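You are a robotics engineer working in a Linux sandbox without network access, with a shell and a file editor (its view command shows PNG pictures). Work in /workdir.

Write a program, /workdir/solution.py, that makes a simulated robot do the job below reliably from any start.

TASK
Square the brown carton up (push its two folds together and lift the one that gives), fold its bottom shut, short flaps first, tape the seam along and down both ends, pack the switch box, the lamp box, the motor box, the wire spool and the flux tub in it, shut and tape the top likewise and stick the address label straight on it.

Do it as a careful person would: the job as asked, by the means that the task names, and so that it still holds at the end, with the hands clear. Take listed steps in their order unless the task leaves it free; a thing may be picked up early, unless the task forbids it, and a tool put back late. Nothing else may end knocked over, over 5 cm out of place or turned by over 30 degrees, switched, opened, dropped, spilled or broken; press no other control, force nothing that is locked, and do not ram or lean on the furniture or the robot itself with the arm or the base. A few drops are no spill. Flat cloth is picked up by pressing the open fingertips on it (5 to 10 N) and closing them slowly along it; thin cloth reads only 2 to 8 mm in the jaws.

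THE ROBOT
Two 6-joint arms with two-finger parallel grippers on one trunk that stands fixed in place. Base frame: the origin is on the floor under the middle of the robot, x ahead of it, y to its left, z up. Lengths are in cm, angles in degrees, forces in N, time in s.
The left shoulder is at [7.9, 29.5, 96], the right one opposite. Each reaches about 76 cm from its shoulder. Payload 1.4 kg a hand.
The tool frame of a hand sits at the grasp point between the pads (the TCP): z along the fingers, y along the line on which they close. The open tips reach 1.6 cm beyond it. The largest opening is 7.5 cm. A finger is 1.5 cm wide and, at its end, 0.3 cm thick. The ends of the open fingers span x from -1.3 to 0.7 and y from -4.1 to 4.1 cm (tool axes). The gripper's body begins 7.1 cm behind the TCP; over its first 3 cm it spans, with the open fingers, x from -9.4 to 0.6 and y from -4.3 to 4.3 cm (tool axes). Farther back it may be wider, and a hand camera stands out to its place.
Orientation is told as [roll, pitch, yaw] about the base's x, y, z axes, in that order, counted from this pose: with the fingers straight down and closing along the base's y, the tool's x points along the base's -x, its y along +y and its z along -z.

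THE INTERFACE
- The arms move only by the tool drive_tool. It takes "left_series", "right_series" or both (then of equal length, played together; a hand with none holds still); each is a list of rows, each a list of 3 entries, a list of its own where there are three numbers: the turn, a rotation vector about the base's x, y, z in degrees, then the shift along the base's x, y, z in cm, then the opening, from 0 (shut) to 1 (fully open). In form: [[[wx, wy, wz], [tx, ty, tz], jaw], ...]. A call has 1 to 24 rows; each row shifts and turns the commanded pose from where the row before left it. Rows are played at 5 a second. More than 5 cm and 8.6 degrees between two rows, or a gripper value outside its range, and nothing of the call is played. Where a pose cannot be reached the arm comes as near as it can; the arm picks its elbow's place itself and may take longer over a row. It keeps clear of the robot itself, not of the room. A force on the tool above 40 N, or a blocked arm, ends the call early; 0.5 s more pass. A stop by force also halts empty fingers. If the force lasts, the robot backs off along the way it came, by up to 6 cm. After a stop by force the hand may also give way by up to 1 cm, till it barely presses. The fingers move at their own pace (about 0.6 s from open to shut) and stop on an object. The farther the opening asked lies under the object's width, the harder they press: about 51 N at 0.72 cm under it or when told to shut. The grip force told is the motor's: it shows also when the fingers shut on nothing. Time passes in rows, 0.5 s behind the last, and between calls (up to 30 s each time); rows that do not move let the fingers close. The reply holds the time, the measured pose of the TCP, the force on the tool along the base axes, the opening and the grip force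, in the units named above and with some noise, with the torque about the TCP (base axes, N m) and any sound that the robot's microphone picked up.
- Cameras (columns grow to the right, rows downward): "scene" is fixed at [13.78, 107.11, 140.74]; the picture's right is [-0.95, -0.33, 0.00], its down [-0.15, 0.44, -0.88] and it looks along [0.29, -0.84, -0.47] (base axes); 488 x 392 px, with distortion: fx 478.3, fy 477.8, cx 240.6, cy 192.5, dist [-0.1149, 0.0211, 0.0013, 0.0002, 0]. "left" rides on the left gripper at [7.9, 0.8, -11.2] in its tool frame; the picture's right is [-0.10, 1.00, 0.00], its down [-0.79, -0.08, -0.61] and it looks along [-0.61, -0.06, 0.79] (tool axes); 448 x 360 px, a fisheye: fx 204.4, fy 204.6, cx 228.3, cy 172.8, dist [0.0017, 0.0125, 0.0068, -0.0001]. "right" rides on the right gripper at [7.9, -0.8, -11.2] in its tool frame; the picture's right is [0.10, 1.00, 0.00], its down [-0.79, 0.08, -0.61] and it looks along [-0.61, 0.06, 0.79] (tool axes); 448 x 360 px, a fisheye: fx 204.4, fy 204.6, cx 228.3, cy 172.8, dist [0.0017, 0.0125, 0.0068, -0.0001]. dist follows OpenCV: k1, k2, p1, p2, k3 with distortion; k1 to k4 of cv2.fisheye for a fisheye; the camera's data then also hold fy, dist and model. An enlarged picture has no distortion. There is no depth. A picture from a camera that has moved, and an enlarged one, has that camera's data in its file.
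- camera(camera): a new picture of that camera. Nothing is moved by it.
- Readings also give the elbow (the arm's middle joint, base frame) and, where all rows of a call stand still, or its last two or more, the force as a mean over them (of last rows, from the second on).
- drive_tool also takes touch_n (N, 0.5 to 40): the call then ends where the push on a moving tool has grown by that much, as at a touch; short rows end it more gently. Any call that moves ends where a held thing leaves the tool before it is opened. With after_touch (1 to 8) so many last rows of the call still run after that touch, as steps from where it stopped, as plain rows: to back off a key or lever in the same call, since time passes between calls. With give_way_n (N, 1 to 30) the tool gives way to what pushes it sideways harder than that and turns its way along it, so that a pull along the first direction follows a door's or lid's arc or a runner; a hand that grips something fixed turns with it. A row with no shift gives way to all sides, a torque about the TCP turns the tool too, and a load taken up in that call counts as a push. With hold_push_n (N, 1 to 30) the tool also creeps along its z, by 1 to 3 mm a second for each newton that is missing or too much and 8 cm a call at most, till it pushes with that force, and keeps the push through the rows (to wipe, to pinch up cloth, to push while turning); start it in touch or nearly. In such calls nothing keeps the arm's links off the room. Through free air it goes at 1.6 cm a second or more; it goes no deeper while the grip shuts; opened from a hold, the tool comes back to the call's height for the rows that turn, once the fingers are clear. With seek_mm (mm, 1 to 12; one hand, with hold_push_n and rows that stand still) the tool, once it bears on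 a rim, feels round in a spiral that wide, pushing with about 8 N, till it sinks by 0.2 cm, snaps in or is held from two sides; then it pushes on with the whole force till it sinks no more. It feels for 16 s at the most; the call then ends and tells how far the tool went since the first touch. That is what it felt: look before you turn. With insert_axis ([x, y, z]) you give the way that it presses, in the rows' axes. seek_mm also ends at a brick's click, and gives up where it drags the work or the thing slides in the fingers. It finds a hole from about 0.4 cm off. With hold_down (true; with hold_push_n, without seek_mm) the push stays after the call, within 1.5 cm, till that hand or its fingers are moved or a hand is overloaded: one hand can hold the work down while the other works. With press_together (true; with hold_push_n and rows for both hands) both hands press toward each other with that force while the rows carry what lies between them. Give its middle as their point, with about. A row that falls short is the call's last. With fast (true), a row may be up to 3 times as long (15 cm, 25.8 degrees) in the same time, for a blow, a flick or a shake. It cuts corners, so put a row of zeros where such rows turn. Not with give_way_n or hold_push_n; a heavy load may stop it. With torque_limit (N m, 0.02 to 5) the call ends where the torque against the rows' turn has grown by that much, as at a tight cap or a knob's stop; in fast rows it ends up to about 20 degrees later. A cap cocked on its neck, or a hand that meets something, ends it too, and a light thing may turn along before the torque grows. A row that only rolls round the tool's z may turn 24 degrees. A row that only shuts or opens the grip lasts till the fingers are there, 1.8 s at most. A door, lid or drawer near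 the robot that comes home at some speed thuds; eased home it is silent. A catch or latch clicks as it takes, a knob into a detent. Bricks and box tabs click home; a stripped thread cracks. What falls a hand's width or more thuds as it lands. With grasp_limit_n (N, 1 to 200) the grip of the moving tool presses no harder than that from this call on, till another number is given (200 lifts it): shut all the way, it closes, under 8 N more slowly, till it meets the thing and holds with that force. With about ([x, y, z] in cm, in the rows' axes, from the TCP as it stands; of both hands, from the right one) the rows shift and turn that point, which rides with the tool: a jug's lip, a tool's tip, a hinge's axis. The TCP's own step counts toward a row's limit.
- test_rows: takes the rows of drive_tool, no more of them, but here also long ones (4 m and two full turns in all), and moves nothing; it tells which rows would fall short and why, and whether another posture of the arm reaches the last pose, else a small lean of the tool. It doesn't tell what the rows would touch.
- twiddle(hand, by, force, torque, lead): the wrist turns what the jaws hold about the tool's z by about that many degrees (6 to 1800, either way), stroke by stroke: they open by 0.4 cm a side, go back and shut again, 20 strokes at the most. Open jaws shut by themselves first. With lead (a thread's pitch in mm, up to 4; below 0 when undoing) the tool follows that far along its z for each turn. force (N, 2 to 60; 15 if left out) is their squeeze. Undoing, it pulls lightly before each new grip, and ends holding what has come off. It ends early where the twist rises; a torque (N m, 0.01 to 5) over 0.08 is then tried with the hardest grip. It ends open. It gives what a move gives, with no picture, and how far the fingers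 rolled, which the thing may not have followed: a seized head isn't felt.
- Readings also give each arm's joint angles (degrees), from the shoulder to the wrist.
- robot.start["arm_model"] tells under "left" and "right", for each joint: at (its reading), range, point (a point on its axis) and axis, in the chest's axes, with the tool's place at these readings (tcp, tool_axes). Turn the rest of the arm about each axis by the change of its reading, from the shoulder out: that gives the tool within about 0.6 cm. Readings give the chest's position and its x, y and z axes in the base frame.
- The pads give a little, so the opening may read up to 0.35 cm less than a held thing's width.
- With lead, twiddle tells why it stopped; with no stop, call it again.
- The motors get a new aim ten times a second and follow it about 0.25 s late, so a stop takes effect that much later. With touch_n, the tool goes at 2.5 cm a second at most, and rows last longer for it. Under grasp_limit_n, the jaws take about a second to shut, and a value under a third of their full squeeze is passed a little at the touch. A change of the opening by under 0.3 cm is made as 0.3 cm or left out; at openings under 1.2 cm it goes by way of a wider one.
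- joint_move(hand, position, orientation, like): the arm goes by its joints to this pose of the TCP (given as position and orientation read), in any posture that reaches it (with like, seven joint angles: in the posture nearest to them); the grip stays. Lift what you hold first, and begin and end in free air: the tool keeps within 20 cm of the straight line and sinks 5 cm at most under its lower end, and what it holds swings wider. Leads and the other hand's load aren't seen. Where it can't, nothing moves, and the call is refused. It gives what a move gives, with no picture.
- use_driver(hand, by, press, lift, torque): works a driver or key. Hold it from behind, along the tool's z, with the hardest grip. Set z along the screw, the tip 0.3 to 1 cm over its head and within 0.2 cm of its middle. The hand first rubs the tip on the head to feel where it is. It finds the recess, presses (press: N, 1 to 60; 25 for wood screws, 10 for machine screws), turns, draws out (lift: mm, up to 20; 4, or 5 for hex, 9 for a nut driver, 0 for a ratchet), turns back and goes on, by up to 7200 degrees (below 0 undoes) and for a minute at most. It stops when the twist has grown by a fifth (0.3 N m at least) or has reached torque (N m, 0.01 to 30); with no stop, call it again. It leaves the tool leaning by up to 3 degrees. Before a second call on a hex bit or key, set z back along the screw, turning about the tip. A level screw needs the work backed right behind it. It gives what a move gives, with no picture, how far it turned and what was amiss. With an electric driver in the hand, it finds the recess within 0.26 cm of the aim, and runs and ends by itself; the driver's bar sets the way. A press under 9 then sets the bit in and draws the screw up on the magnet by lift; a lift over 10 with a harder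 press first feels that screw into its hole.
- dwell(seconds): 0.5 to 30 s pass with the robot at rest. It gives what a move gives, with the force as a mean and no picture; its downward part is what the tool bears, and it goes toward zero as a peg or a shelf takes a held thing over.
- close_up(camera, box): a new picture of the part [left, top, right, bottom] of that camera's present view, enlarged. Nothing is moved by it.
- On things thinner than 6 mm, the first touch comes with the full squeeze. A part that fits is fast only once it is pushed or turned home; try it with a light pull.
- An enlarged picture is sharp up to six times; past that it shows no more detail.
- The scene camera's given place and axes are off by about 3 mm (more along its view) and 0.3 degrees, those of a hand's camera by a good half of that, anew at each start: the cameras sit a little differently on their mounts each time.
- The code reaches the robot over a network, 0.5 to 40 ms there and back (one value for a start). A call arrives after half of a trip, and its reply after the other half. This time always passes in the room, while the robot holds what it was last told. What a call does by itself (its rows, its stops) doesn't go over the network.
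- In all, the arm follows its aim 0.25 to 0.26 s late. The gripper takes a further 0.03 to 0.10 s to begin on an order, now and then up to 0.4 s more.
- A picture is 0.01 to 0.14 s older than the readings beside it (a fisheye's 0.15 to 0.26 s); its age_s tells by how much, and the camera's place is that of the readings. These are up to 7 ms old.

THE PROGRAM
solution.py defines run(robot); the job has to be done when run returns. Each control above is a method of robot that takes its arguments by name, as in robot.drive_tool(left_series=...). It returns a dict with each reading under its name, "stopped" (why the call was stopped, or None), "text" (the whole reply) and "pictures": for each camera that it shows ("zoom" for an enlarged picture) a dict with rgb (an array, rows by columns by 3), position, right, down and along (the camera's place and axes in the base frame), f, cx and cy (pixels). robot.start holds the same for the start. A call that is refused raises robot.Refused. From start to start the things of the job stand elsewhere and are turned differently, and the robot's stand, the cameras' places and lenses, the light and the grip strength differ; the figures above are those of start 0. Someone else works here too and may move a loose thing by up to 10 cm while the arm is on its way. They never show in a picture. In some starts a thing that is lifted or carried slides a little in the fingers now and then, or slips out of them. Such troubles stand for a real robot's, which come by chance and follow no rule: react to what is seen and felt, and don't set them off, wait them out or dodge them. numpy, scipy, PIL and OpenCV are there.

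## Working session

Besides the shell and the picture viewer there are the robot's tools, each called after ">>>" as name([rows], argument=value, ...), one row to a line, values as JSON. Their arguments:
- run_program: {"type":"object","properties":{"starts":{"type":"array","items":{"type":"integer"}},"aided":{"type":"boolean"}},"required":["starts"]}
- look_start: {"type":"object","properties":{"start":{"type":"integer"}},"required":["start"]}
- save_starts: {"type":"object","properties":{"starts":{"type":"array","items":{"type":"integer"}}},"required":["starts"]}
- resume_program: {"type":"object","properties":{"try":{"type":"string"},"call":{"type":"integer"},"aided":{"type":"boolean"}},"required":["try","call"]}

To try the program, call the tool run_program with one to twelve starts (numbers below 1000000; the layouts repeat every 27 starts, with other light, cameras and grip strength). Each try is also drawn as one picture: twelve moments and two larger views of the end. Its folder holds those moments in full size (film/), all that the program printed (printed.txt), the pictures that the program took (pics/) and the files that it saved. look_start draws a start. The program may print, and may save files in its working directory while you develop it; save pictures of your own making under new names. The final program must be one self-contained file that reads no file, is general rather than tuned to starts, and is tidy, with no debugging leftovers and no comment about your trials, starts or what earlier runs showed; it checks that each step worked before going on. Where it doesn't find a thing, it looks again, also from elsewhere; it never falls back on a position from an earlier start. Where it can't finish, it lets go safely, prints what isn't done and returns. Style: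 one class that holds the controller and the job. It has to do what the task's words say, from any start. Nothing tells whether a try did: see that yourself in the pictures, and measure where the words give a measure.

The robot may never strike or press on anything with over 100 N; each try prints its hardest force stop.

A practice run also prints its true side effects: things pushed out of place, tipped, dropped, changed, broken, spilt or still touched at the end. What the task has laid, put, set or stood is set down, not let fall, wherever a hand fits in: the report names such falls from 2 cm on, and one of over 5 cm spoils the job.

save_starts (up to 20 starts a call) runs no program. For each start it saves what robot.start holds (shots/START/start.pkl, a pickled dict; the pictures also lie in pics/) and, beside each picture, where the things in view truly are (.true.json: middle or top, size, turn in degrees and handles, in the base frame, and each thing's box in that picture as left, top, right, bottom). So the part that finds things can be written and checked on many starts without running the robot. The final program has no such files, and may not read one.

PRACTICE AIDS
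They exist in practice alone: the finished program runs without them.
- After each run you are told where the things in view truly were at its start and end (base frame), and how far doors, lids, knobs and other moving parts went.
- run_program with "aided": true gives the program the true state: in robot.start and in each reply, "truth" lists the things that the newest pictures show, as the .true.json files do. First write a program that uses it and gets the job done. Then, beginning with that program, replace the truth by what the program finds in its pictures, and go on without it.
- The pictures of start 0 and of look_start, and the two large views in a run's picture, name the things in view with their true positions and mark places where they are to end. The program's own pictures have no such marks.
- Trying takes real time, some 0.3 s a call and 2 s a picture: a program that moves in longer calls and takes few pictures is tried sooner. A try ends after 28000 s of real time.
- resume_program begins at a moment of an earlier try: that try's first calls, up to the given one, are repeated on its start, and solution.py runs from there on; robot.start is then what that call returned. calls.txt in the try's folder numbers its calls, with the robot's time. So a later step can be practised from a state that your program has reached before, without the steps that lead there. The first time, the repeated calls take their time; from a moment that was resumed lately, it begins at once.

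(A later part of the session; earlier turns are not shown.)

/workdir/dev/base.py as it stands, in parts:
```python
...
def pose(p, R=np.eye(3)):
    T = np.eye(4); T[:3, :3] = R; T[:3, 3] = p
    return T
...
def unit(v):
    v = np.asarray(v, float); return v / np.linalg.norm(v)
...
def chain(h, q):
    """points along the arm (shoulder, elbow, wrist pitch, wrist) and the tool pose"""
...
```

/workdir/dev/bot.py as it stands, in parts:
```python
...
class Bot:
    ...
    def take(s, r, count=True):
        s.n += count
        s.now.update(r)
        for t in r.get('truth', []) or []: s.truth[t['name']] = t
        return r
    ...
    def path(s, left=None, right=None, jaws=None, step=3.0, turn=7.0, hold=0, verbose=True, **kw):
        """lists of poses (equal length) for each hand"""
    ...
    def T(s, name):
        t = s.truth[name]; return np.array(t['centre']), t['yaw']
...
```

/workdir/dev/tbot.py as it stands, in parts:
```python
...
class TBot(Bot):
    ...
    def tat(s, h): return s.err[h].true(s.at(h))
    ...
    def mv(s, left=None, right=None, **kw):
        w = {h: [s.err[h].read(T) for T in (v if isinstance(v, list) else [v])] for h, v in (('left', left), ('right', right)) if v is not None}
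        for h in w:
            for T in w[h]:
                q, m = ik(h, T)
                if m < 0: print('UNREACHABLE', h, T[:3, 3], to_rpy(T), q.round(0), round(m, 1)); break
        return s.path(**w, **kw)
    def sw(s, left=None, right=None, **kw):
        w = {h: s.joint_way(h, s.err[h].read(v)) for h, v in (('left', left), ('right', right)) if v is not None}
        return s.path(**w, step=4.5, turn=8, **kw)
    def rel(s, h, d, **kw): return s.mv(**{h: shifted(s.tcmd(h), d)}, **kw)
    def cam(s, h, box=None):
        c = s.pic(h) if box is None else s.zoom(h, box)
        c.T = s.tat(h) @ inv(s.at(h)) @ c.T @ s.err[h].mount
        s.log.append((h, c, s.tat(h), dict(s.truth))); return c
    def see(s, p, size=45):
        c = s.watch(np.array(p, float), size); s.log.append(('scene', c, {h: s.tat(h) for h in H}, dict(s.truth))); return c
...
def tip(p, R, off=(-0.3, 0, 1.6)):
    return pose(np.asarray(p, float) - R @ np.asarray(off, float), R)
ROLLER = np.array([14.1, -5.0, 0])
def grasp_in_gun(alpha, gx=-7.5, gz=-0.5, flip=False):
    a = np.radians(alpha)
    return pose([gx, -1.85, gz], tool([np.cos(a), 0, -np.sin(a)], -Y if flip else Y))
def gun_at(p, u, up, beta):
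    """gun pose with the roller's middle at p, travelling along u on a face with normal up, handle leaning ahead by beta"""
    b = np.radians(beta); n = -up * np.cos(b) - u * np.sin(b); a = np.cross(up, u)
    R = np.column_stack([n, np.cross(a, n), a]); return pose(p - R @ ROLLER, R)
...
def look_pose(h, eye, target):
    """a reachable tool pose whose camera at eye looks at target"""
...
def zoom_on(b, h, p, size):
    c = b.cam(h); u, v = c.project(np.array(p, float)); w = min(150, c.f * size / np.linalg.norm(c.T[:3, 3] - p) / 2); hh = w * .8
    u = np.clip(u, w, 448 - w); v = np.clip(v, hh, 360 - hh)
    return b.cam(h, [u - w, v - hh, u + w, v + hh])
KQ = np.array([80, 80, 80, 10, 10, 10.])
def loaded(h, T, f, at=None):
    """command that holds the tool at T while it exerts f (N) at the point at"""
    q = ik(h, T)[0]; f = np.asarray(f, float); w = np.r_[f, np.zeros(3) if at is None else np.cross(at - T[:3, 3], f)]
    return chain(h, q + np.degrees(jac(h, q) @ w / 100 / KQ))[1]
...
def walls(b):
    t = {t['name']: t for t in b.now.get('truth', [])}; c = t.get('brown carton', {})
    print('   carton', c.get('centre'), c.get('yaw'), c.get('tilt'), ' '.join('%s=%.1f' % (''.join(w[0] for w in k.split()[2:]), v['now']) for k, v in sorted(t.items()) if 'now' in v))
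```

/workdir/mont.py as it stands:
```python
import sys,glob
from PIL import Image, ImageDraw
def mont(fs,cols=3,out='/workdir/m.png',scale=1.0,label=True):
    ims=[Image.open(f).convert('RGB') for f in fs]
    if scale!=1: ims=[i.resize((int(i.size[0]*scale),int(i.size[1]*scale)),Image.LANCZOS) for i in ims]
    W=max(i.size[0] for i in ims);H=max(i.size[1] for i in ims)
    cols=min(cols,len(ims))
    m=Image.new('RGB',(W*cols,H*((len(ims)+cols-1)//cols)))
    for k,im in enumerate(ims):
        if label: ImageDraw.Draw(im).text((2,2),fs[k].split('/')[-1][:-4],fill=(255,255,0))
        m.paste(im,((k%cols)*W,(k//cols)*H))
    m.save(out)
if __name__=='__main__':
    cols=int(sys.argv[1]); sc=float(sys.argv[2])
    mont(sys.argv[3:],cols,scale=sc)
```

```bash
cd /workdir; ls runs; cat runs/010_start12/solution.py; cat runs/010_start12/calls.txt | cut -c1-150; cat runs/010_start12/printed.txt | cut -c1-200; ls runs/010_start12/pics
```

```text
003_start1
004_start1
005_start2
006_start1
007_start1
007_start12
008_start1
009_start1
010_start1
010_start12
011_start1
012_start1
013_start1
014_start1
015_start1
016_start1
017_start1
018_start1
019_start1
020_start1
021_start1
022_start1
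023_start1
024_start1
025_start1
026_start1
import sys; sys.path.insert(0,'/workdir/dev')
from tbot import *
def run(robot):
    st=int(os.getcwd().split('start')[-1]); b=TBot(robot,st)
    if st==1:
        RL=rpy(0,-10,0); RR=rpy(15,-25,20)
        b.sw(left=tip([52,21,82],RL),right=tip([52,0,82],RR),jaws={'left':0,'right':0},verbose=False)
        b.mv(left=tip([52,21,73.5],RL),right=tip([52,0,73.5],RR),step=1.5)
        b.mv(left=tip([39,23,73.5],RL),right=tip([39,2,73.5],RR),step=1); b.carton()
        b.mv(left=tip([39,23,80],RL),right=tip([39,2,80],RR),verbose=False); b.see([42,8,76],50); b.carton()
        p,yaw=b.T('brown carton'); x=p[0]; y=p[1]
        RL=rpy(-15,-10,0); RR=rpy(30,-15,10)
        b.mv(left=tip([x,y+11.5,80],RL),right=tip([x,y-27,80],RR),verbose=False)
        b.mv(left=tip([x,y+11.5,73.5],RL),right=tip([x,y-27,73.5],RR),step=1)
        b.mv(left=tip([x,y+10,73.5],RL),right=tip([x,y-24,73.8],RR),step=.5); b.carton(); b.cam('right')
        for th in (6,12,20,30,45,60,90,120):
            t=np.radians(th); RL=rpy(-15-max(0,th-45)*.45,-10,0); RR=rpy(30+th*.1,-15-th*.15,10); r=13.3
            b.mv(left=tip([x,y+10,73.7],RL),right=tip([x,y-10.5-r*np.cos(t),74.+r*np.sin(t)],RR),step=.7); b.carton()
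            if th in (20,60,120): b.see([x,8,80],50)
        b.rel('right',[0,-6,6],step=1); b.carton(); b.rel('right',[0,-12,0],verbose=False);b.carton()
        b.take(robot.dwell(seconds=5)); b.see([x,8,80],50);b.carton()
    else:
        G=gun_pose(b); g=grasp_in_gun(80,-7.5); T=G@g
        b.sw(right=shifted(T,[0,0,10]),jaws={'right':.7},verbose=False); b.mv(right=T,step=1.5); settle(b,'right',T)
        b.grip('right',0); b.rel('right',[0,0,8],step=1,hold=2); b.cam('right'); print(b.truth['blue tape gun'],b.now['right_mean force'],b.now['right_wrist_torque'])
        G2=pose([40,-30,76.9],rot(Z,-75)); T=G2@g
        b.mv(right=shifted(T,[0,0,8]),verbose=False); b.mv(right=T,step=1); b.grip('right',.7); b.rel('right',[0,0,10],verbose=False); b.cam('right'); print(b.truth['blue tape gun'])
        G=gun_pose(b); g=grasp_in_gun(75,-6,flip=True); T=G@g
        b.sw(right=shifted(T,[0,0,10]),verbose=False); b.mv(right=T,step=1.5); settle(b,'right',T); g=inv(G)@b.tat('right')
        b.grip('right',0); b.rel('right',[0,0,12],step=1,hold=2); b.cam('right'); print(b.truth['blue tape gun'])
        u=rot(Z,150)@X; p0=np.array([56,-2,76.5])
        b.sw(left=look_pose('left',np.array([52,32,88.]),[48,3,77]),verbose=False)
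        b.sw(right=gun_at(p0+Z*10,u,Z,35)@g); b.mv(right=gun_at(p0+Z*2,u,Z,35)@g,step=1.5); zoom_on(b,'left',p0+Z*8,35)
        print(b.truth['blue tape gun'], (b.tat('right')@inv(g))[:3,3])
        b.mv(right=gun_at(p0-Z*1.5,u,Z,35)@g,step=.5); b.see(p0+Z*5,30)
        b.mv(right=gun_at(p0-Z*1.5+u*12,u,Z,35)@g,step=.6); b.carton(); zoom_on(b,'left',p0+u*8+Z*3,25)
        b.mv(right=gun_at(p0+Z*3+u*16,u,Z,35)@g,step=.6); b.carton(); zoom_on(b,'left',p0+u*10+Z*3,25)
    b.save()
1 2.4 s drive_tool
2 4.3 s drive_tool
3 5.2 s drive_tool
4 6.7 s drive_tool
5 9.2 s drive_tool
6 9.2 s camera
7 11.9 s drive_tool
8 14.1 s drive_tool
9 16.4 s drive_tool
10 17.7 s drive_tool
11 17.8 s camera
12 23.1 s drive_tool
13 27.2 s drive_tool
14 29.1 s drive_tool
15 29.8 s drive_tool
16 30.6 s drive_tool
17 32.1 s drive_tool
18 35.4 s drive_tool
19 35.4 s camera
20 40.1 s drive_tool
21 44.5 s drive_tool
22 46.2 s drive_tool
23 46.2 s camera
24 46.2 s close_up
25 48.1 s drive_tool
26 48.1 s close_up
27 52.6 s drive_tool
28 52.6 s camera
29 52.7 s close_up
30 55.2 s drive_tool
31 55.2 s camera
32 55.2 s close_up
#2 t4  r [ 41.6 -18.8  76.7] [  0. -10.   1.] e [0.1 0.1 0.3] [ 0. -0. -0.] F [-0.1  0.1  1.2] w 5.3 
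   settled right [-0.14  0.05 -0.02]
#4 t7  r [ 41.4 -18.9  76.4] [  0. -10.   1.] e [0.1 0.1 0.3] [ 0. -0.  0.] F [-2.6  0.   0.9] w 2.18 
#5 t9  r [ 39.6 -19.5  82.9] [-1. -5.  1.] e [-1.7 -0.6 -1.3] [-1.  4.  0.] F [ 0.  -0.2 -5.7] w 2.18 
{'name': 'blue tape gun', 'centre': [47.0, -17.5, 82.6], 'size': [30.7, 12.5, 5.8], 'yaw': 1.0, 'tilt': 5, 'foot_top_z': [78.2, 87.0], 'handles': [[37.7, -19.5, 83.5]]} [-1.13, -0.34, -5.19] [-0.1, 0.
#8 t14  r [ 35.9 -23.8  76.7] [ -1. -12. -75.] e [-0.4 -0.6  0.2] [-2.  0. -0.] F [-0.2  1.3  3. ] w 2.18 
#9 t16  r [ 35.9 -23.8  76.7] [ -1. -12. -75.] e [-0.4 -0.6  0.3] [-2.  0.  0.] F [-0.9  0.   0.4] w 5.27 
{'name': 'blue tape gun', 'centre': [39.4, -30.6, 76.9], 'size': [30.7, 12.5, 5.8], 'yaw': -75.0, 'tilt': 0, 'foot_top_z': [74.0, 79.8], 'handles': [[35.2, -22.0, 76.9]]}
#14 t29  r [ 36.1 -25.4  76.7] [ -0.  15. 105.] e [ 0.1 -0.1  0.3] [ 0. -0. -0.] F [-1.5 -0.4  2.6] w 5.27 
   settled right [-0.05 -0.   -0.07]
#17 t32  r [ 36.1 -25.2  76.3] [  0.  15. 105.] e [-0.1 -0.   0. ] [0. 0. 0.] F [ 0.1 -0.1 -0.6] w 2.18 
#18 t35  r [ 35.5 -24.7  87.1] [  2.  12. 106.] e [-0.7  0.5 -1.2] [2. 2. 0.] F [-0.8  0.6 -4.3] w 2.18 
{'name': 'blue tape gun', 'centre': [38.8, -30.0, 87.2], 'size': [30.7, 12.5, 5.8], 'yaw': -75.0, 'tilt': 3, 'foot_top_z': [83.4, 91.1], 'handles': [[34.6, -21.5, 87.8]]}
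#21 t44  r [47.3  2.3 99.9] [-54. -53. 112.] e [-1.2 -0.7 -4.9] [-4.  8. -0.] F [ 5.6  4.6 -4.2] w 2.18 
#22 t46  r [48.   2.7 95.1] [-62. -53. 119.] e [-0.5 -0.3 -1.6] [-1.  4. -0.] F [0.6 0.5 0.6] w 2.18 
{'name': 'blue tape gun', 'centre': [51.5, -0.3, 90.9], 'size': [30.7, 12.5, 5.8], 'yaw': -35.0, 'tilt': 86, 'foot_top_z': [74.5, 107.4], 'handles': [[46.2, 3.2, 97.9]]} [51.7  -0.36 91.08]
#25 t48  r [48.8  3.1 94.4] [-72. -52. 126.] e [0.3 0.1 1.1] [ 1. -1. -0.] F [-2.1  0.5  1.9] w 2.18 
#27 t53  r [38.9  8.8 94.3] [-73. -50. 128.] e [ 0.8 -0.2  1. ] [ 0. -3. -0.] F [2.3 0.9 0.7] w 2.18 
   carton [48.1, 15.9, 74.5] -91.0 2 bbf=0 bw=178 fbf=-0 ftf=0 lbf=0 ltf=0 lw=2
#30 t55  r [34.2 10.1 95.1] [-62. -51. 119.] e [-0.5 -0.9 -2.6] [-4.  3.  0.] F [-0.8 -2.7 -3.7] w 2.18 
   carton [48.1, 15.9, 74.2] -91.0 0 bbf=0 bw=178 fbf=0 ftf=0 lbf=0 ltf=0 lw=2
000_left.json
000_left.png
000_right.json
000_right.png
000_scene.json
000_scene.png
007_right.json
007_right.png
014_right.json
014_right.png
025_right.json
025_right.png
030_left.json
030_left.png
031_zoom.json
031_zoom.png
033_zoom.json
033_zoom.png
036_left.json
036_left.png
037_zoom.json
037_zoom.png
039_left.json
039_left.png
040_zoom.json
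040_zoom.png
```

```bash
cd /workdir; P=runs/010_start12/pics; python3 mont.py 3 1.2 $P/007_right.png $P/025_right.png $P/031_zoom.png $P/033_zoom.png $P/037_zoom.png $P/040_zoom.png; cat > solution.py <<'EOF'
import sys; sys.path.insert(0,'/workdir/dev')
from tbot import *
def ang(b):
    t={t['name']:t for t in b.now['truth']}; w=[180-v['now'] if 'back' in k else v['now'] for k,v in t.items() if 'wall' in k]
    return '%.1f/%s'%(w[0] if w else -1,t.get('brown carton',{}).get('tilt'))
def run(robot):
    b=TBot(robot,1); b.see([42,8,76],50)
    gL,wL,gR,wR=26,0,22,1.5
    p,yaw=b.T('brown carton'); K=pose([p[0],p[1],74],rot(Z,yaw)); k=lambda *a: app(K,a)
    RL=rpy(-gL,0,yaw+90); RR=rpy(gR,0,yaw+90); oL=(-.15,-wL/2-.15,1.85); oR=(-.15,wR/2+.15,1.85)
    b.mv(left=tip(k(-11.8,0,4),RL,oL),right=tip(k(26.8,0,4),RR,oR),jaws={'left':wL/7.5,'right':wR/7.5},verbose=False)
    b.mv(left=[tip(k(-11.8,0,-.7),RL,oL),tip(k(-9.8,0,-.7),RL,oL)],right=[tip(k(26.8,0,-.5),RR,oR),tip(k(24.6,0,-.5),RR,oR)],step=.5,hold=1,verbose=False)
    PL=app(b.tat('left'),oL); PR=app(b.tat('right'),oR); e=K[:3,0]
    def push(F,th):
        t=np.radians(th); sh=e*np.clip((th-30)/60,0,1)*6; A=PL+sh; C=PR+sh-e*15*(1-np.cos(t))+Z*15*np.sin(t); u=unit(A+Z*.3-C)
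        RL=rpy(-gL-np.clip(th-60,0,60)*.55,0,yaw+90); RR=rpy(gR+min(th,90)*.3,-min(th,90)*.15,yaw+90)
        b.mv(left=loaded('left',tip(A,RL,oL),-u*F*[1,1,0]-Z*(3+.1*F),A),right=loaded('right',tip(C,RR,oR),u*F-Z*2*(th==0),C),step=.8,hold=0,verbose=False)
        print(F,th,ang(b),(app(b.tat('left'),oL)-A).round(1),(app(b.tat('right'),oR)-C).round(1),b.F('left'),b.F('right'),b.now['stopped'] or '')
    for F,th in ((8,0),(20,0),(20,6),(20,10),(18,15),(15,22),(12,30),(9,45),(7,60),(6,75),(5,90),(4,105),(5,118)): push(F,th)
    b.rel('left',[0,14,0],verbose=False); b.rel('left',[0,5,12],verbose=False); print(ang(b))
    def over(th,F=5):
        t=np.radians(th); C=PR+e*6-e*15*(1-np.cos(t))+Z*15*np.sin(t); RR=rpy(49-(th-118)*.3,-14,yaw+90)
        b.mv(right=loaded('right',tip(C,RR,oR),-Z*F,C),step=1.2,verbose=False); print(th,ang(b),(app(b.tat('right'),oR)-C).round(1),b.F('right'),b.now['stopped'] or '')
    for th in (128,138,148): over(th)
    b.see([42,8,76],50)
    for th in (135,120,105,95): over(th,0)
    b.rel('right',[0,-8,3],verbose=False); print(ang(b))
    for i in range(1): b.take(robot.dwell(seconds=5)); walls(b)
    b.cam('right'); b.see([42,8,76],50)
EOF
```

```text
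(no output)
```

View /workdir/m.png

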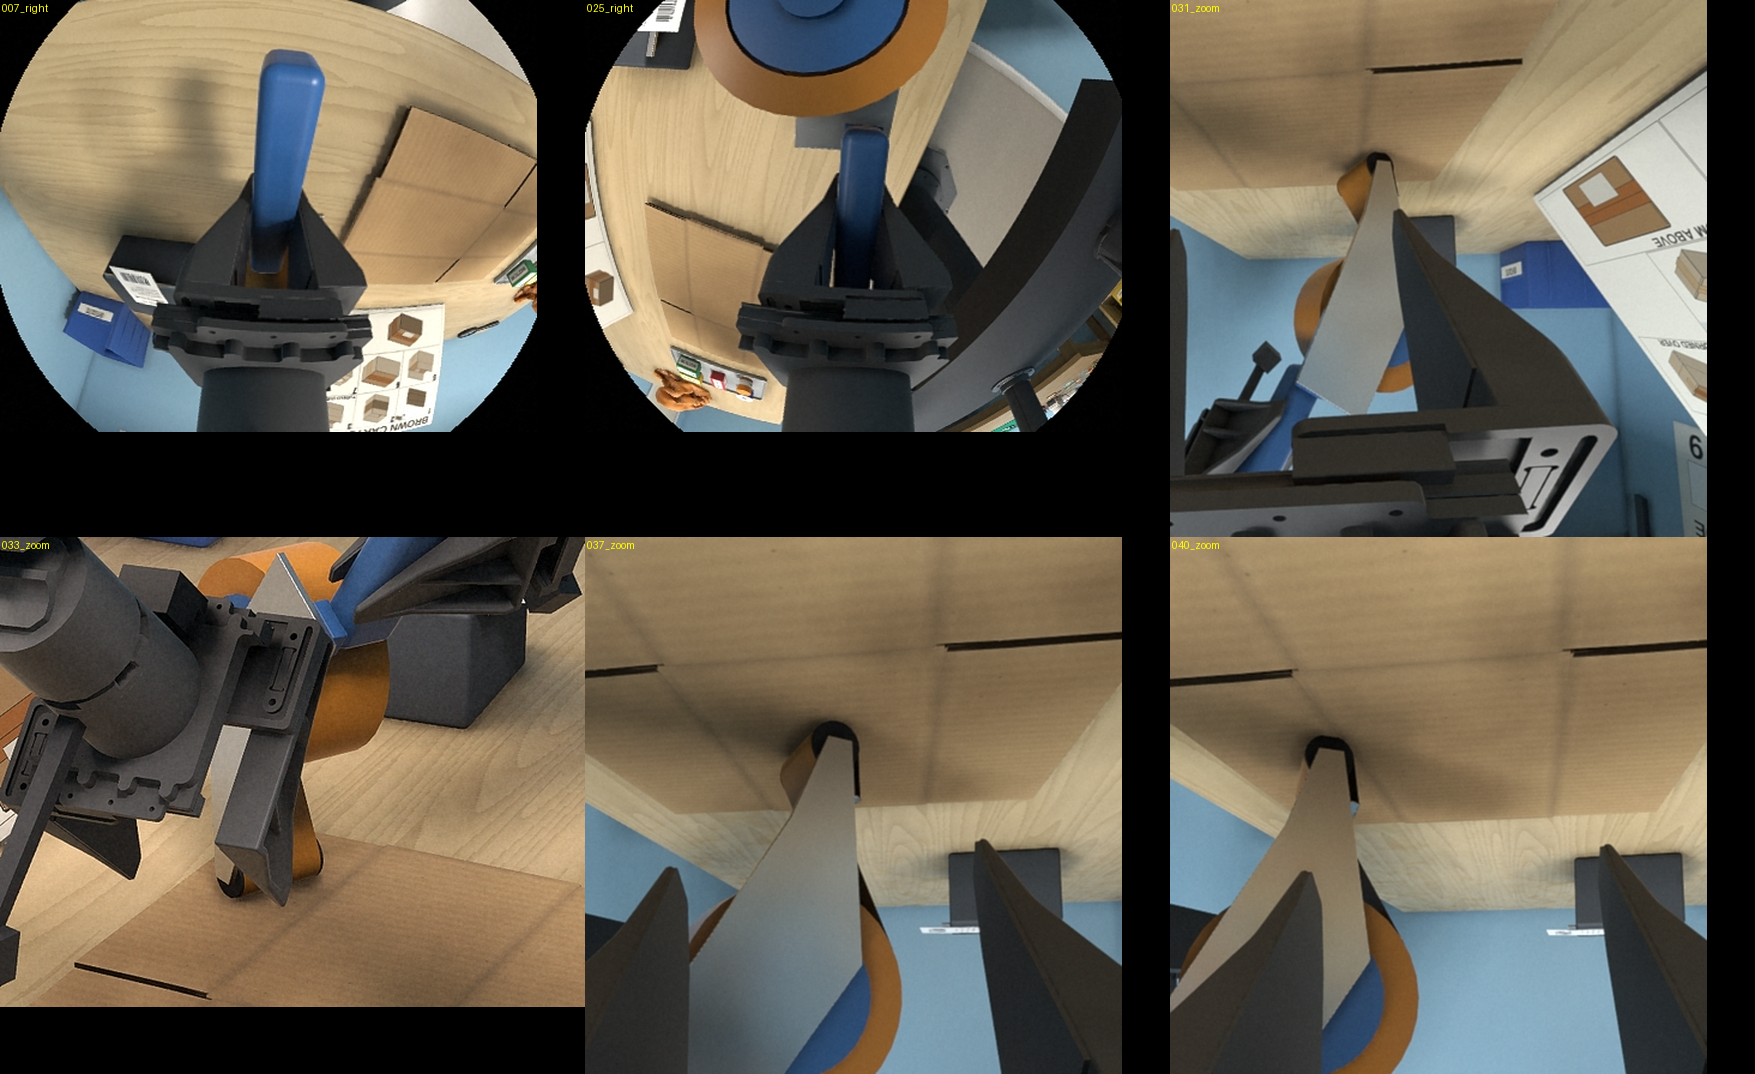

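>>> resume_program(try="023_start1", call=8, aided=true)

```text
start 1: the program ran to its end; ended at 58 s after 31 calls; force stops 0; side effects: parcel goods was pushed out of place; parcel gun was pushed out of place; parcel flux is still touched; picture: runs/027_start1/film.png
truly, at the start (base frame, cm): brown carton middle [52.3, 15.6, 74.2], turned -91.0 degrees; switch box middle [48.6, 40.3, 75.6], turned -82.0 degrees; brown carton inside top [47.3, 15.6, 81.8], turned -91.0 degrees; lamp box middle [56.7, 44.7, 75.7], turned 7.0 degrees; motor box middle [56.8, 37.1, 76.1], turned 2.0 degrees; wire spool middle [40.8, 43.7, 75.8], turned 95.0 degrees; flux tub middle [41.6, 35.7, 76.3], turned -85.0 degrees; address label middle [60.3, -36.1, 81.5], turned -87.0 degrees; brown carton back bottom flap middle [42.8, 0.7, 75.1], turned to 0.0 degrees (shut 90.0, open 0.0); brown carton front bottom flap middle [42.9, 15.7, 74.2], turned to 0.0 degrees (shut 90.0, open 0.0); brown carton left bottom flap middle [43.3, 18.7, 74.8], turned to 0.0 degrees (shut 90.0, open 0.0); brown carton back wall middle [52.1, 0.6, 75.1], turned to 178.0 degrees (shut 90.0, open 0.0); brown carton left wall middle [52.3, 18.6, 74.8], turned to 2.0 degrees (shut 90.0, open 0.0); order tray middle [49.1, 40.3, 74.6], turned -85.0 degrees; blue tape gun middle [51.7, -18.1, 76.9], turned 11.0 degrees; brown carton back top flap middle [61.5, 0.5, 75.1], turned to 0.0 degrees (shut 90.0, open 0.0)
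truly, at the end (base frame, cm): brown carton middle [44.5, 13.2, 74.2], turned -89.0 degrees; switch box middle [48.7, 51.7, 75.6], turned -81.0 degrees; lamp box middle [56.6, 58.8, 75.7], turned 5.0 degrees; motor box middle [56.1, 54.8, 76.1], turned 3.0 degrees; wire spool middle [40.9, 54.9, 75.8], turned 96.0 degrees; flux tub middle [41.2, 47.8, 76.7], turned -75.0 degrees; address label middle [60.3, -36.1, 81.5], turned -87.0 degrees; brown carton right wall middle [44.6, 1.9, 81.8], turned to 84.8 degrees (shut 90.0, open 0.0); order tray middle [49.2, 51.8, 74.6], turned -84.0 degrees; brown carton left wall middle [44.4, 23.2, 81.9], turned to 84.8 degrees (shut 90.0, open 0.0); brown carton right bottom flap middle [35.6, 1.8, 81.8], turned to 0.0 degrees (shut 90.0, open 0.0); brown carton right top flap middle [53.6, 2.0, 81.8], turned to 0.0 degrees (shut 90.0, open 0.0); brown carton left bottom flap middle [35.4, 23.2, 81.9], turned to 0.0 degrees (shut 90.0, open 0.0); brown carton left top flap middle [53.4, 23.3, 81.9], turned to 0.0 degrees (shut 90.0, open 0.0); brown carton back wall middle [44.5, 11.9, 89.5], turned to 95.2 degrees (shut 90.0, open 0.0); brown carton back bottom flap middle [35.1, 11.8, 89.5], turned to 0.0 degrees (shut 90.0, open 0.0)
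truly, parts that move: brown carton back bottom flap turns from 90 (shut) to 0 (open) degrees: 0 at the start, 0 to 0 on the way, 0 at the end; brown carton front bottom flap turns from 90 (shut) to 0 (open) degrees: 0 at the start, 0 to 0.2 on the way, 0.2 at the end; brown carton left bottom flap turns from 90 (shut) to 0 (open) degrees: 0 at the start, 0 to 0 on the way, 0 at the end; brown carton back wall turns from 90 (shut) to 0 (open) degrees: 178 at the start, 45 to 178 on the way, 95.2 at the end; brown carton left wall turns from 90 (shut) to 0 (open) degrees: 2 at the start, 2 to 135 on the way, 84.8 at the end; brown carton back top flap turns from 90 (shut) to 0 (open) degrees: 0 at the start, 0 to 0 on the way, 0 at the end; brown carton right wall turns from 90 (shut) to 0 (open) degrees: 2 at the start, 2 to 135 on the way, 84.8 at the end; brown carton right top flap turns from 90 (shut) to 0 (open) degrees: 0 at the start, 0 to 0 on the way, 0 at the end
8 0 2.0/0 [-0.1 -0.2 -0. ] [-0.   0.2  0. ] [-1.4  7.8  3.2] [-7.2 -8.1  1.5] 
20 0 2.0/0 [-0.2 -0.6  0.1] [-0.1  0.6  0.2] [ 0.6 19.4  4.6] [ -4.7 -20.5   1.4] 
20 6 7.4/0 [-0.2 -0.6  0.1] [-0.2  0.7  0.2] [ 0.4 18.7  4.1] [  7.8 -17.2  -0.7] 
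20 10 12.4/0 [-0.2 -0.6  0. ] [-0.1  0.7  0.3] [-5.6 17.1  5.7] [  3.5 -16.5   2.1] 
18 15 16.2/0 [-0.2 -0.5  0.1] [0.1 0.6 0.1] [-4.3 14.1  5.6] [  8.2 -12.8   0.4] 
15 22 24.8/0 [-0.2 -0.4  0. ] [0.2 0.7 0.4] [-2.2 12.6  3.8] [ -3.8 -14.3   3.1] 
12 30 31.9/0 [-0.1 -0.3  0. ] [0.2 0.5 0.2] [ 3.7 13.2  2.4] [ 3.9 -9.2  1.8] 
9 45 45.8/0 [ 0.1  0.4 -0. ] [-0.3  0.9 -0.1] [ 0.9 11.3  5.5] [ 0.  -6.6  1.9] 
7 60 57.8/0 [ 0.3  0.9 -0. ] [-0.5  0.5 -0.5] [0.1 9.4 3.6] [ 3.8 -1.5  0.3] 
6 75 70.8/0 [0.4 1.1 0. ] [-0.3  0.2 -0.5] [-4.   6.3  6.8] [ 0.1 -3.3  0.7] 
5 90 83.3/1 [0.6 1.7 0.1] [-0.3  0.1 -0.1] [-0.2  6.8  6. ] [ 4.8 -1.8  1. ] 
4 105 100.9/1 [0.6 1.1 0.1] [-0.4  0.1  0.3] [0.5 5.7 5.5] [-2.4 -3.   2.1] 
5 118 116.6/1 [0.5 0.6 0.2] [-0.4  0.4  0.3] [-3.   2.1  5.1] [-0.1 -0.6  2.6] 
UNREACHABLE left [42.96 42.09 85.95] [-57.24  -1.08   1.65] [-33.  78.  27. 113.  43. -49.] -25.1
   SHORT ['left hand out of reach, approached as far as the arm can: row 2 (row 2: joint 4 at its end (1 is at the shoulder); short by 1.0 cm and 0.0 degrees)']
115.6/0
128 124.7/0 [-0.1 -0.   0.4] [-2.   0.   4.9] 
138 135.0/0 [-0.1  0.1  0.5] [-3.7 -1.6  4.2] 
148 135.0/0 [ 0.1 -0.1  2.5] [-2.2 -4.8 10.4] 
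135 130.1/0 [0.1 0.8 1. ] [-2.6  0.6  0.1] 
120 114.3/0 [0.2 0.4 0.8] [2.5 1.9 1. ] 
105 98.8/0 [0.1 0.2 0.4] [ 3.2  2.5 -0.6] 
95 88.3/0 [0.1 0.1 0.2] [ 1.5  1.2 -0.8] 
84.8/0
   carton [44.5, 13.2, 74.2] -89.0 0 bw=95.2 lbf=0.0 ltf=0.0 lw=84.8 rbf=0.0 rtf=0.0 rw=84.8
```

```bash
cd /workdir; tail -16 runs/027_start1/calls.txt; cat > solution.py <<'EOF'
import sys; sys.path.insert(0,'/workdir/dev')
from tbot import *
def ang(b):
    t={t['name']:t for t in b.now['truth']}; w=[180-v['now'] if 'back' in k else v['now'] for k,v in t.items() if 'wall' in k]
    return '%.1f/%s'%(w[0] if w else -1,t.get('brown carton',{}).get('tilt'))
def run(robot):
    st=int(os.getcwd().split('start')[-1]); b=TBot(robot,st)
    if st==1:
        b.see([42,8,76],50)
        p,yaw=b.T('brown carton'); K=pose([p[0],p[1],74],rot(Z,yaw)); e=K[:3,0]; oR=(-.15,.9,1.85); D=app(K,[10.2,0,.5])
        def over(th,F=5):
            t=np.radians(th); C=D+e*15*np.cos(t)+Z*15*np.sin(t); RR=rpy(49-(th-118)*.3,-14,yaw+90)
            b.mv(right=loaded('right',tip(C,RR,oR),-Z*F,C),step=1.2,verbose=False); print(th,ang(b),(app(b.tat('right'),oR)-C).round(1),b.F('right'),b.now['stopped'] or '')
        over(140); b.take(robot.dwell(seconds=25))
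        for th in (135,125,115,105,95,85): over(th,0)
        b.rel('right',[0,-8,3],verbose=False); print(ang(b))
        for i in range(2): b.take(robot.dwell(seconds=15)); walls(b)
    else:
        b.cam('left'); g=grasp_in_gun(75,-6,flip=True); g[2,3]-=.1
        u=rot(Z,150)@X; p0=np.array([56,-2,76.5])
        def at(p,beta,F):
            G=gun_at(p,u,Z,beta); c=app(G,[0,0,0]); T=G@g; h='right'
            q=ik(h,T)[0]; w=np.r_[Z*5.1,np.cross(c-T[:3,3],Z*5.1)]+np.r_[-Z*F,np.cross(p-T[:3,3],-Z*F)]
            return chain(h,q+np.degrees(jac(h,q)@w/100/KQ))[1]
        def rep(tag):
            G=b.tat('right')@inv(g); print(tag,app(G,ROLLER).round(1),b.F('right'),repr(b.now['text'][:0]),[l for l in b.now['text'].split('\n') if 'sound' in l.lower()])
        b.mv(right=at(p0+Z*1,35,0),step=1,verbose=False); rep('above')
        b.mv(right=at(p0-Z*.3,35,12),step=.5,hold=3,verbose=False); rep('press')
        b.mv(right=[at(p0-Z*.3+u*k,35,12) for k in range(1,7)],step=.6,verbose=False); rep('roll'); zoom_on(b,'left',p0+u*4+Z*2,18)
        b.mv(right=[at(p0-Z*.3+u*6,be,12) for be in range(30,-6,-5)],step=.6,verbose=False); rep('tilt')
        b.mv(right=[at(p0-Z*.3+u*k,-5,12) for k in range(7,13)],step=.6,verbose=False); rep('roll'); zoom_on(b,'left',p0+u*8+Z*2,18)
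        b.mv(right=at(p0+Z*4+u*14,-5,0),step=.6,verbose=False); rep('lift'); zoom_on(b,'left',p0+u*10+Z*3,22); b.see(p0+u*6,25)
EOF
```

```text
24 38.6 s drive_tool
25 40.1 s drive_tool
26 41.7 s drive_tool
27 42.6 s drive_tool
28 43.8 s drive_tool
29 44.9 s drive_tool
30 46.0 s drive_tool
31 46.1 s close_up
32 47.6 s drive_tool
33 49.0 s drive_tool
34 50.3 s drive_tool
35 51.5 s drive_tool
36 52.6 s drive_tool
37 58.2 s dwell
38 58.2 s camera
39 58.2 s close_up
```

>>> resume_program(try="027_start1", call=25, aided=true)

```text
start 1: the program ran to its end; ended at 107 s after 13 calls; force stops 0; side effects: parcel goods was pushed out of place; parcel gun was pushed out of place; parcel left is still touched; picture: runs/028_start1/film.png
truly, at the start (base frame, cm): brown carton middle [52.3, 15.6, 74.2], turned -91.0 degrees; switch box middle [48.6, 40.3, 75.6], turned -82.0 degrees; brown carton inside top [47.3, 15.6, 81.8], turned -91.0 degrees; lamp box middle [56.7, 44.7, 75.7], turned 7.0 degrees; motor box middle [56.8, 37.1, 76.1], turned 2.0 degrees; wire spool middle [40.8, 43.7, 75.8], turned 95.0 degrees; flux tub middle [41.6, 35.7, 76.3], turned -85.0 degrees; address label middle [60.3, -36.1, 81.5], turned -87.0 degrees; brown carton back bottom flap middle [42.8, 0.7, 75.1], turned to 0.0 degrees (shut 90.0, open 0.0); brown carton front bottom flap middle [42.9, 15.7, 74.2], turned to 0.0 degrees (shut 90.0, open 0.0); brown carton left bottom flap middle [43.3, 18.7, 74.8], turned to 0.0 degrees (shut 90.0, open 0.0); brown carton back wall middle [52.1, 0.6, 75.1], turned to 178.0 degrees (shut 90.0, open 0.0); brown carton left wall middle [52.3, 18.6, 74.8], turned to 2.0 degrees (shut 90.0, open 0.0); order tray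 middle [49.1, 40.3, 74.6], turned -85.0 degrees; blue tape gun middle [51.7, -18.1, 76.9], turned 11.0 degrees; brown carton back top flap middle [61.5, 0.5, 75.1], turned to 0.0 degrees (shut 90.0, open 0.0)
truly, at the end (base frame, cm): brown carton middle [43.1, 11.1, 74.2], turned -93.0 degrees; switch box middle [48.8, 49.2, 75.6], turned -85.0 degrees; lamp box middle [57.1, 53.3, 75.7], turned 4.0 degrees; motor box middle [56.9, 45.7, 76.1], turned -1.0 degrees; wire spool middle [41.1, 52.9, 75.8], turned 92.0 degrees; flux tub middle [41.6, 44.9, 76.3], turned -88.0 degrees; address label middle [60.3, -36.1, 81.5], turned -87.0 degrees; brown carton left wall middle [43.6, 21.3, 81.9], turned to 86.2 degrees (shut 90.0, open 0.0); brown carton left top flap middle [52.6, 20.8, 81.9], turned to 1.2 degrees (shut 90.0, open 0.0); brown carton left bottom flap middle [34.6, 21.7, 81.9], turned to -0.0 degrees (shut 90.0, open 0.0); brown carton right wall middle [42.6, -0.1, 81.8], turned to 86.2 degrees (shut 90.0, open 0.0); brown carton right top flap middle [51.5, -0.5, 81.8], turned to 0.0 degrees (shut 90.0, open 0.0); brown carton front top flap middle [52.5, 10.6, 74.2], turned to 0.0 degrees (shut 90.0, open 0.0); brown carton front bottom flap middle [33.7, 11.5, 74.2], turned to 0.9 degrees (shut 90.0, open 0.0); brown carton right bottom flap middle [33.6, 0.4, 81.8], turned to 0.0 degrees (shut 90.0, open 0.0); brown carton back wall middle [43.0, 10.1, 89.5], turned to 93.8 degrees (shut 90.0, open 0.0)
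truly, parts that move: brown carton back bottom flap turns from 90 (shut) to 0 (open) degrees: 0 at the start, 0 to 0 on the way, 0 at the end; brown carton front bottom flap turns from 90 (shut) to 0 (open) degrees: 0 at the start, 0 to 0.9 on the way, 0.9 at the end; brown carton left bottom flap turns from 90 (shut) to 0 (open) degrees: 0 at the start, 0 to 0 on the way, -0 at the end; brown carton back wall turns from 90 (shut) to 0 (open) degrees: 178 at the start, 45 to 178 on the way, 93.8 at the end; brown carton left wall turns from 90 (shut) to 0 (open) degrees: 2 at the start, 2 to 135 on the way, 86.2 at the end; brown carton back top flap turns from 90 (shut) to 0 (open) degrees: 0 at the start, -0.7 to 0 on the way, -0.7 at the end; brown carton right wall turns from 90 (shut) to 0 (open) degrees: 2 at the start, 2 to 135 on the way, 86.2 at the end; brown carton right top flap turns from 90 (shut) to 0 (open) degrees: 0 at the start, 0 to 0 on the way, 0 at the end
140 135.0/3 [-0.1 -2.4  1.3] [ -4.  -13.7  15. ] 
135 135.0/3 [ 1.1 -1.4  0.5] [-4.  -9.6  5.3] 
125 134.5/3 [ 0.2  0.2 -1. ] [2.5 0.9 1.2] 
115 122.9/0 [-0.4  0.6 -1. ] [2.4 1.7 0.9] 
105 112.5/0 [-0.5  0.6 -0.6] [1.4 2.4 1.1] 
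95 102.5/0 [-0.7  0.7 -0.3] [6.2 2.1 1.4] 
85 92.0/0 [-0.8  0.6 -0. ] [-4.7 -0.8  3.4] 
86.2/0
   carton [43.1, 11.1, 74.2] -93.0 0 bw=93.8 fbf=0.9 ftf=0.0 lbf=-0.0 ltf=1.2 lw=86.2 rbf=0.0 rtf=0.0 rw=86.2
   carton [43.1, 11.1, 74.2] -93.0 0 bw=93.8 fbf=0.9 ftf=0.0 lbf=-0.0 ltf=1.2 lw=86.2 rbf=0.0 rtf=0.0 rw=86.2
```

>>> resume_program(try="010_start12", call=22, aided=true)

```text
start 12: the program ran to its end; ended at 76 s after 18 calls; force stops 0; side effects: parcel gun is still touched; picture: runs/029_start12/film.png
truly, at the start (base frame, cm): brown carton middle [48.1, 15.9, 74.2], turned -91.0 degrees; switch box middle [49.5, 40.5, 75.6], turned -87.0 degrees; brown carton inside top [43.2, 15.9, 81.8], turned -91.0 degrees; lamp box middle [58.0, 44.3, 75.7], turned 2.0 degrees; motor box middle [57.5, 36.7, 76.1], turned -3.0 degrees; wire spool middle [42.0, 44.5, 75.8], turned 90.0 degrees; flux tub middle [42.2, 36.5, 76.3], turned -90.0 degrees; address label middle [57.8, -33.7, 81.5], turned -87.0 degrees; brown carton back bottom flap middle [38.5, 1.0, 75.1], turned to 0.0 degrees (shut 90.0, open 0.0); brown carton front bottom flap middle [38.8, 16.0, 74.2], turned to 0.0 degrees (shut 90.0, open 0.0); brown carton back wall middle [47.9, 0.9, 75.1], turned to 178.0 degrees (shut 90.0, open 0.0); brown carton left bottom flap middle [39.2, 19.0, 74.8], turned to 0.0 degrees (shut 90.0, open 0.0); order tray middle [50.0, 40.5, 74.6], turned -90.0 degrees; brown carton left wall middle [48.2, 18.9, 74.8], turned to 2.0 degrees (shut 90.0, open 0.0); blue tape gun middle [48.9, -16.9, 76.9], turned 1.0 degrees; brown carton back top flap middle [57.3, 0.7, 75.1], turned to 0.0 degrees (shut 90.0, open 0.0)
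truly, at the end (base frame, cm): brown carton middle [48.1, 15.9, 74.2], turned -91.0 degrees; switch box middle [49.5, 40.5, 75.6], turned -87.0 degrees; brown carton inside top [43.2, 15.9, 81.8], turned -91.0 degrees; lamp box middle [58.0, 44.3, 75.7], turned 2.0 degrees; motor box middle [57.5, 36.7, 76.1], turned -3.0 degrees; wire spool middle [42.0, 44.5, 75.8], turned 90.0 degrees; flux tub middle [42.2, 36.5, 76.3], turned -90.0 degrees; address label middle [57.8, -33.8, 81.5], turned -86.0 degrees; blue tape gun middle [50.3, 2.1, 95.7], turned 80.0 degrees; brown carton left wall middle [48.2, 18.9, 74.8], turned to 2.0 degrees (shut 90.0, open 0.0); brown carton left top flap middle [57.2, 18.8, 74.8], turned to 0.0 degrees (shut 90.0, open 0.0); brown carton front top flap middle [57.5, 15.7, 74.2], turned to 0.0 degrees (shut 90.0, open 0.0); brown carton left bottom flap middle [39.2, 19.0, 74.8], turned to 0.0 degrees (shut 90.0, open 0.0); brown carton front bottom flap middle [38.8, 16.0, 74.2], turned to 0.0 degrees (shut 90.0, open 0.0); brown carton back wall middle [47.9, 0.9, 75.1], turned to 178.0 degrees (shut 90.0, open 0.0); brown carton back top flap middle [57.3, 0.7, 75.1], turned to 0.4 degrees (shut 90.0, open 0.0)
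truly, parts that move: brown carton back bottom flap turns from 90 (shut) to 0 (open) degrees: 0 at the start, 0 to 0 on the way, 0 at the end; brown carton front bottom flap turns from 90 (shut) to 0 (open) degrees: 0 at the start, 0 to 0 on the way, 0 at the end; brown carton back wall turns from 90 (shut) to 0 (open) degrees: 178 at the start, 178 to 178 on the way, 178 at the end; brown carton left bottom flap turns from 90 (shut) to 0 (open) degrees: 0 at the start, 0 to 0 on the way, 0 at the end; brown carton left wall turns from 90 (shut) to 0 (open) degrees: 2 at the start, 2 to 2 on the way, 2 at the end; brown carton back top flap turns from 90 (shut) to 0 (open) degrees: 0 at the start, 0 to 0.4 on the way, 0.4 at the end; brown carton left top flap turns from 90 (shut) to 0 (open) degrees: 0 at the start, 0 to 0 on the way, 0 at the end; brown carton front top flap turns from 90 (shut) to 0 (open) degrees: 0 at the start, 0 to 0 on the way, 0 at the end
above [58.6 -0.8 80.6] [ 1.4  1.9 -4.1] '' []
press [55.1 -2.7 76. ] [-0.7 -0.6  5.3] '' []
roll [51.1 -0.8 76.1] [1.5 0.6 3.8] '' []
tilt [52.4 -0.1 76.3] [-3.1 -1.   2.8] '' []
roll [48.5  2.5 76.4] [ 0.9 -0.5  4.6] '' []
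lift [46.3  5.7 82.1] [ 1.   0.5 -5.1] '' []
```

```bash
cd /workdir; P=runs/029_start12/pics; ls $P; python3 mont.py 2 1.4 $(ls $P/*zoom.png | tail -4)
```

```text
031_left.json
031_left.png
038_left.json
038_left.png
039_zoom.json
039_zoom.png
044_left.json
044_left.png
045_zoom.json
045_zoom.png
049_left.json
049_left.png
050_zoom.json
050_zoom.png
051_scene.json
051_scene.png
052_zoom.json
052_zoom.png
```

View /workdir/m.png

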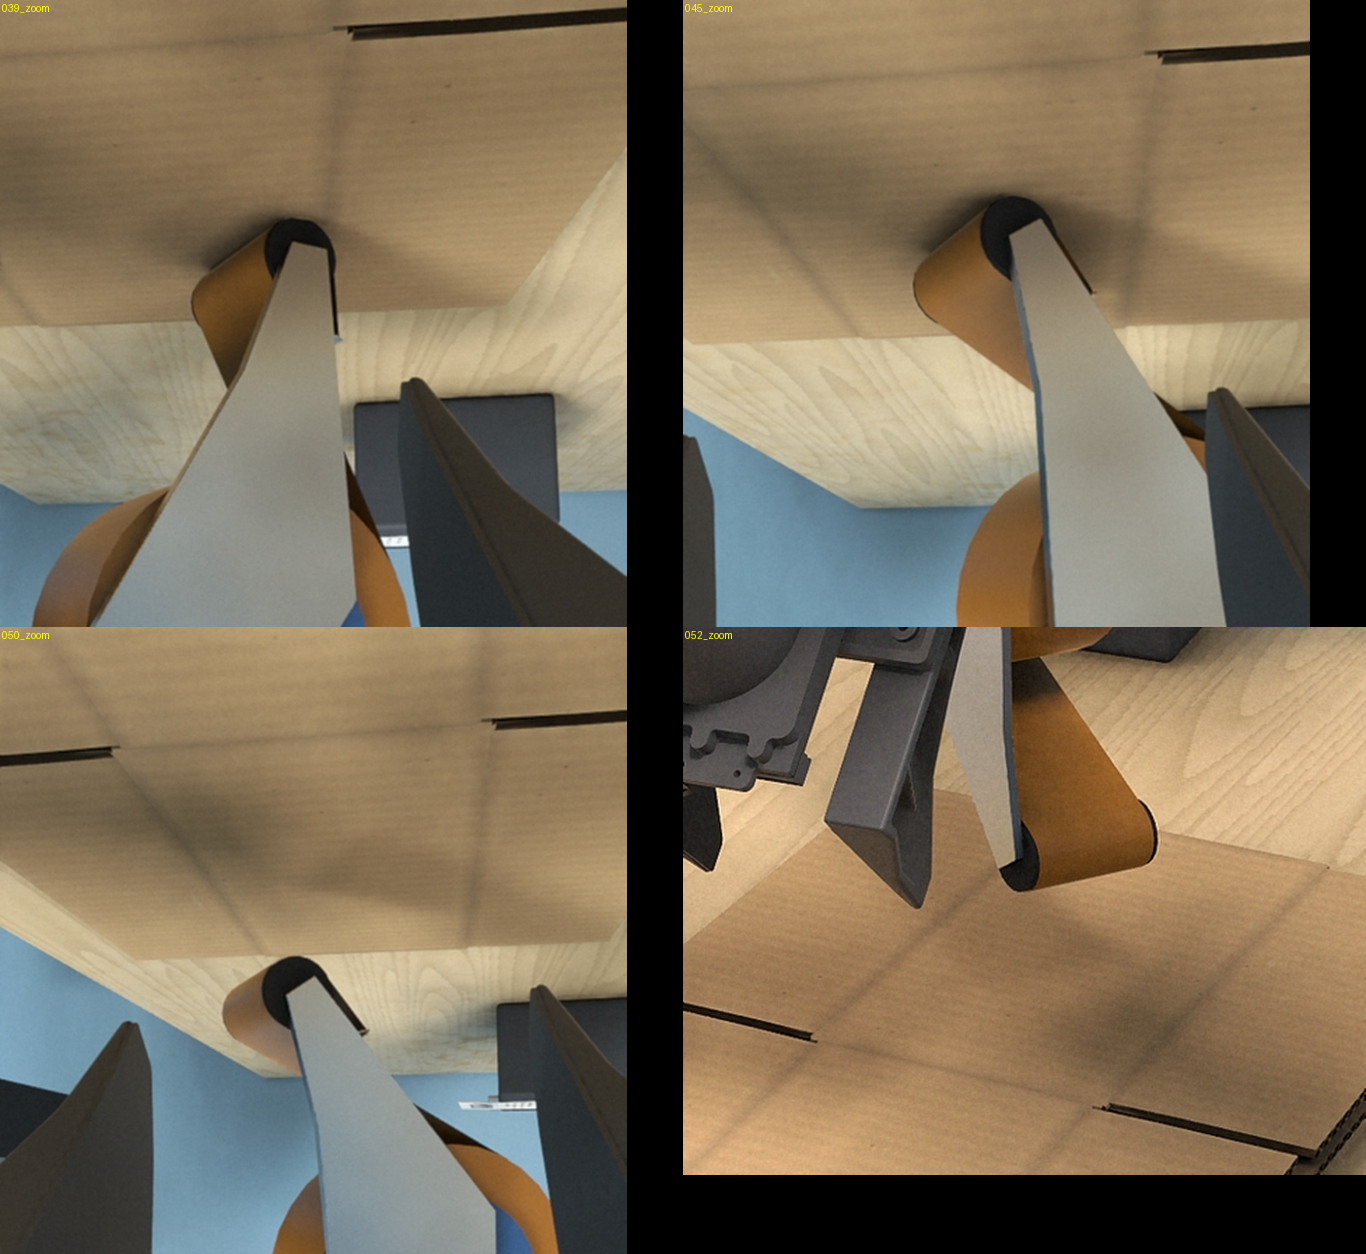

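```bash
cd /workdir; cat >> dev/tbot.py <<'EOF'
def gun_cmd(G, g, f=np.zeros(3), h='right'):
    """command that holds the gun at G while its roller exerts f"""
    T = G @ g; q = ik(h, T)[0]; c = app(G, [0, 0, 0]); p = app(G, ROLLER); f = np.asarray(f, float)
    w = np.r_[Z * 5.1, np.cross(c - T[:3, 3], Z * 5.1)] + np.r_[f, np.cross(p - T[:3, 3], f)]
    return chain(h, q + np.degrees(jac(h, q) @ w / 100 / KQ))[1]
def sounds(b):
    return [l for l in b.now['text'].split('\n') if 'sound' in l.lower() or 'heard' in l.lower()]
EOF
cat > solution.py <<'EOF'
import sys; sys.path.insert(0,'/workdir/dev')
from tbot import *
def run(robot):
    st=int(os.getcwd().split('start')[-1]); b=TBot(robot,st)
    g=grasp_in_gun(75,-6,flip=True); g[2,3]-=.1
    u=rot(Z,179)@X; p0=np.array([48.5,18.9,76.3])
    at=lambda p,beta,F: gun_cmd(gun_at(p,u,Z,beta),g,-Z*F)
    def rep(tag):
        G=b.tat('right')@inv(g); print(tag,app(G,ROLLER).round(1),b.F('right'),sounds(b))
    b.sw(left=look_pose('left',np.array([44,48,90.]),[44,19,77]),verbose=False)
    b.mv(right=gun_cmd(gun_at(np.array([56,-2,82.]),rot(Z,150)@X,Z,35),g),verbose=False)
    b.mv(right=at(p0+Z*4,45,0),verbose=False); rep('above')
    b.mv(right=at(p0+Z*1,45,0),step=1,verbose=False); rep('above')
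    b.mv(right=at(p0-Z*.5,45,15),step=.5,hold=5,verbose=False); rep('press'); print(b.now['text'][:900])
    b.mv(right=[at(p0-Z*.5+u*k,45,15) for k in range(1,11)],step=.6,verbose=False); rep('roll'); zoom_on(b,'left',p0+u*4+Z*2,20)
    b.mv(right=at(p0+Z*4+u*12,45,0),step=.6,verbose=False); rep('lift'); zoom_on(b,'left',p0+u*6+Z*3,22); b.see(p0+u*6,25)
    print(b.truth['blue tape gun'], b.tat('right')@inv(g))
EOF
```

```text
(no output)
```

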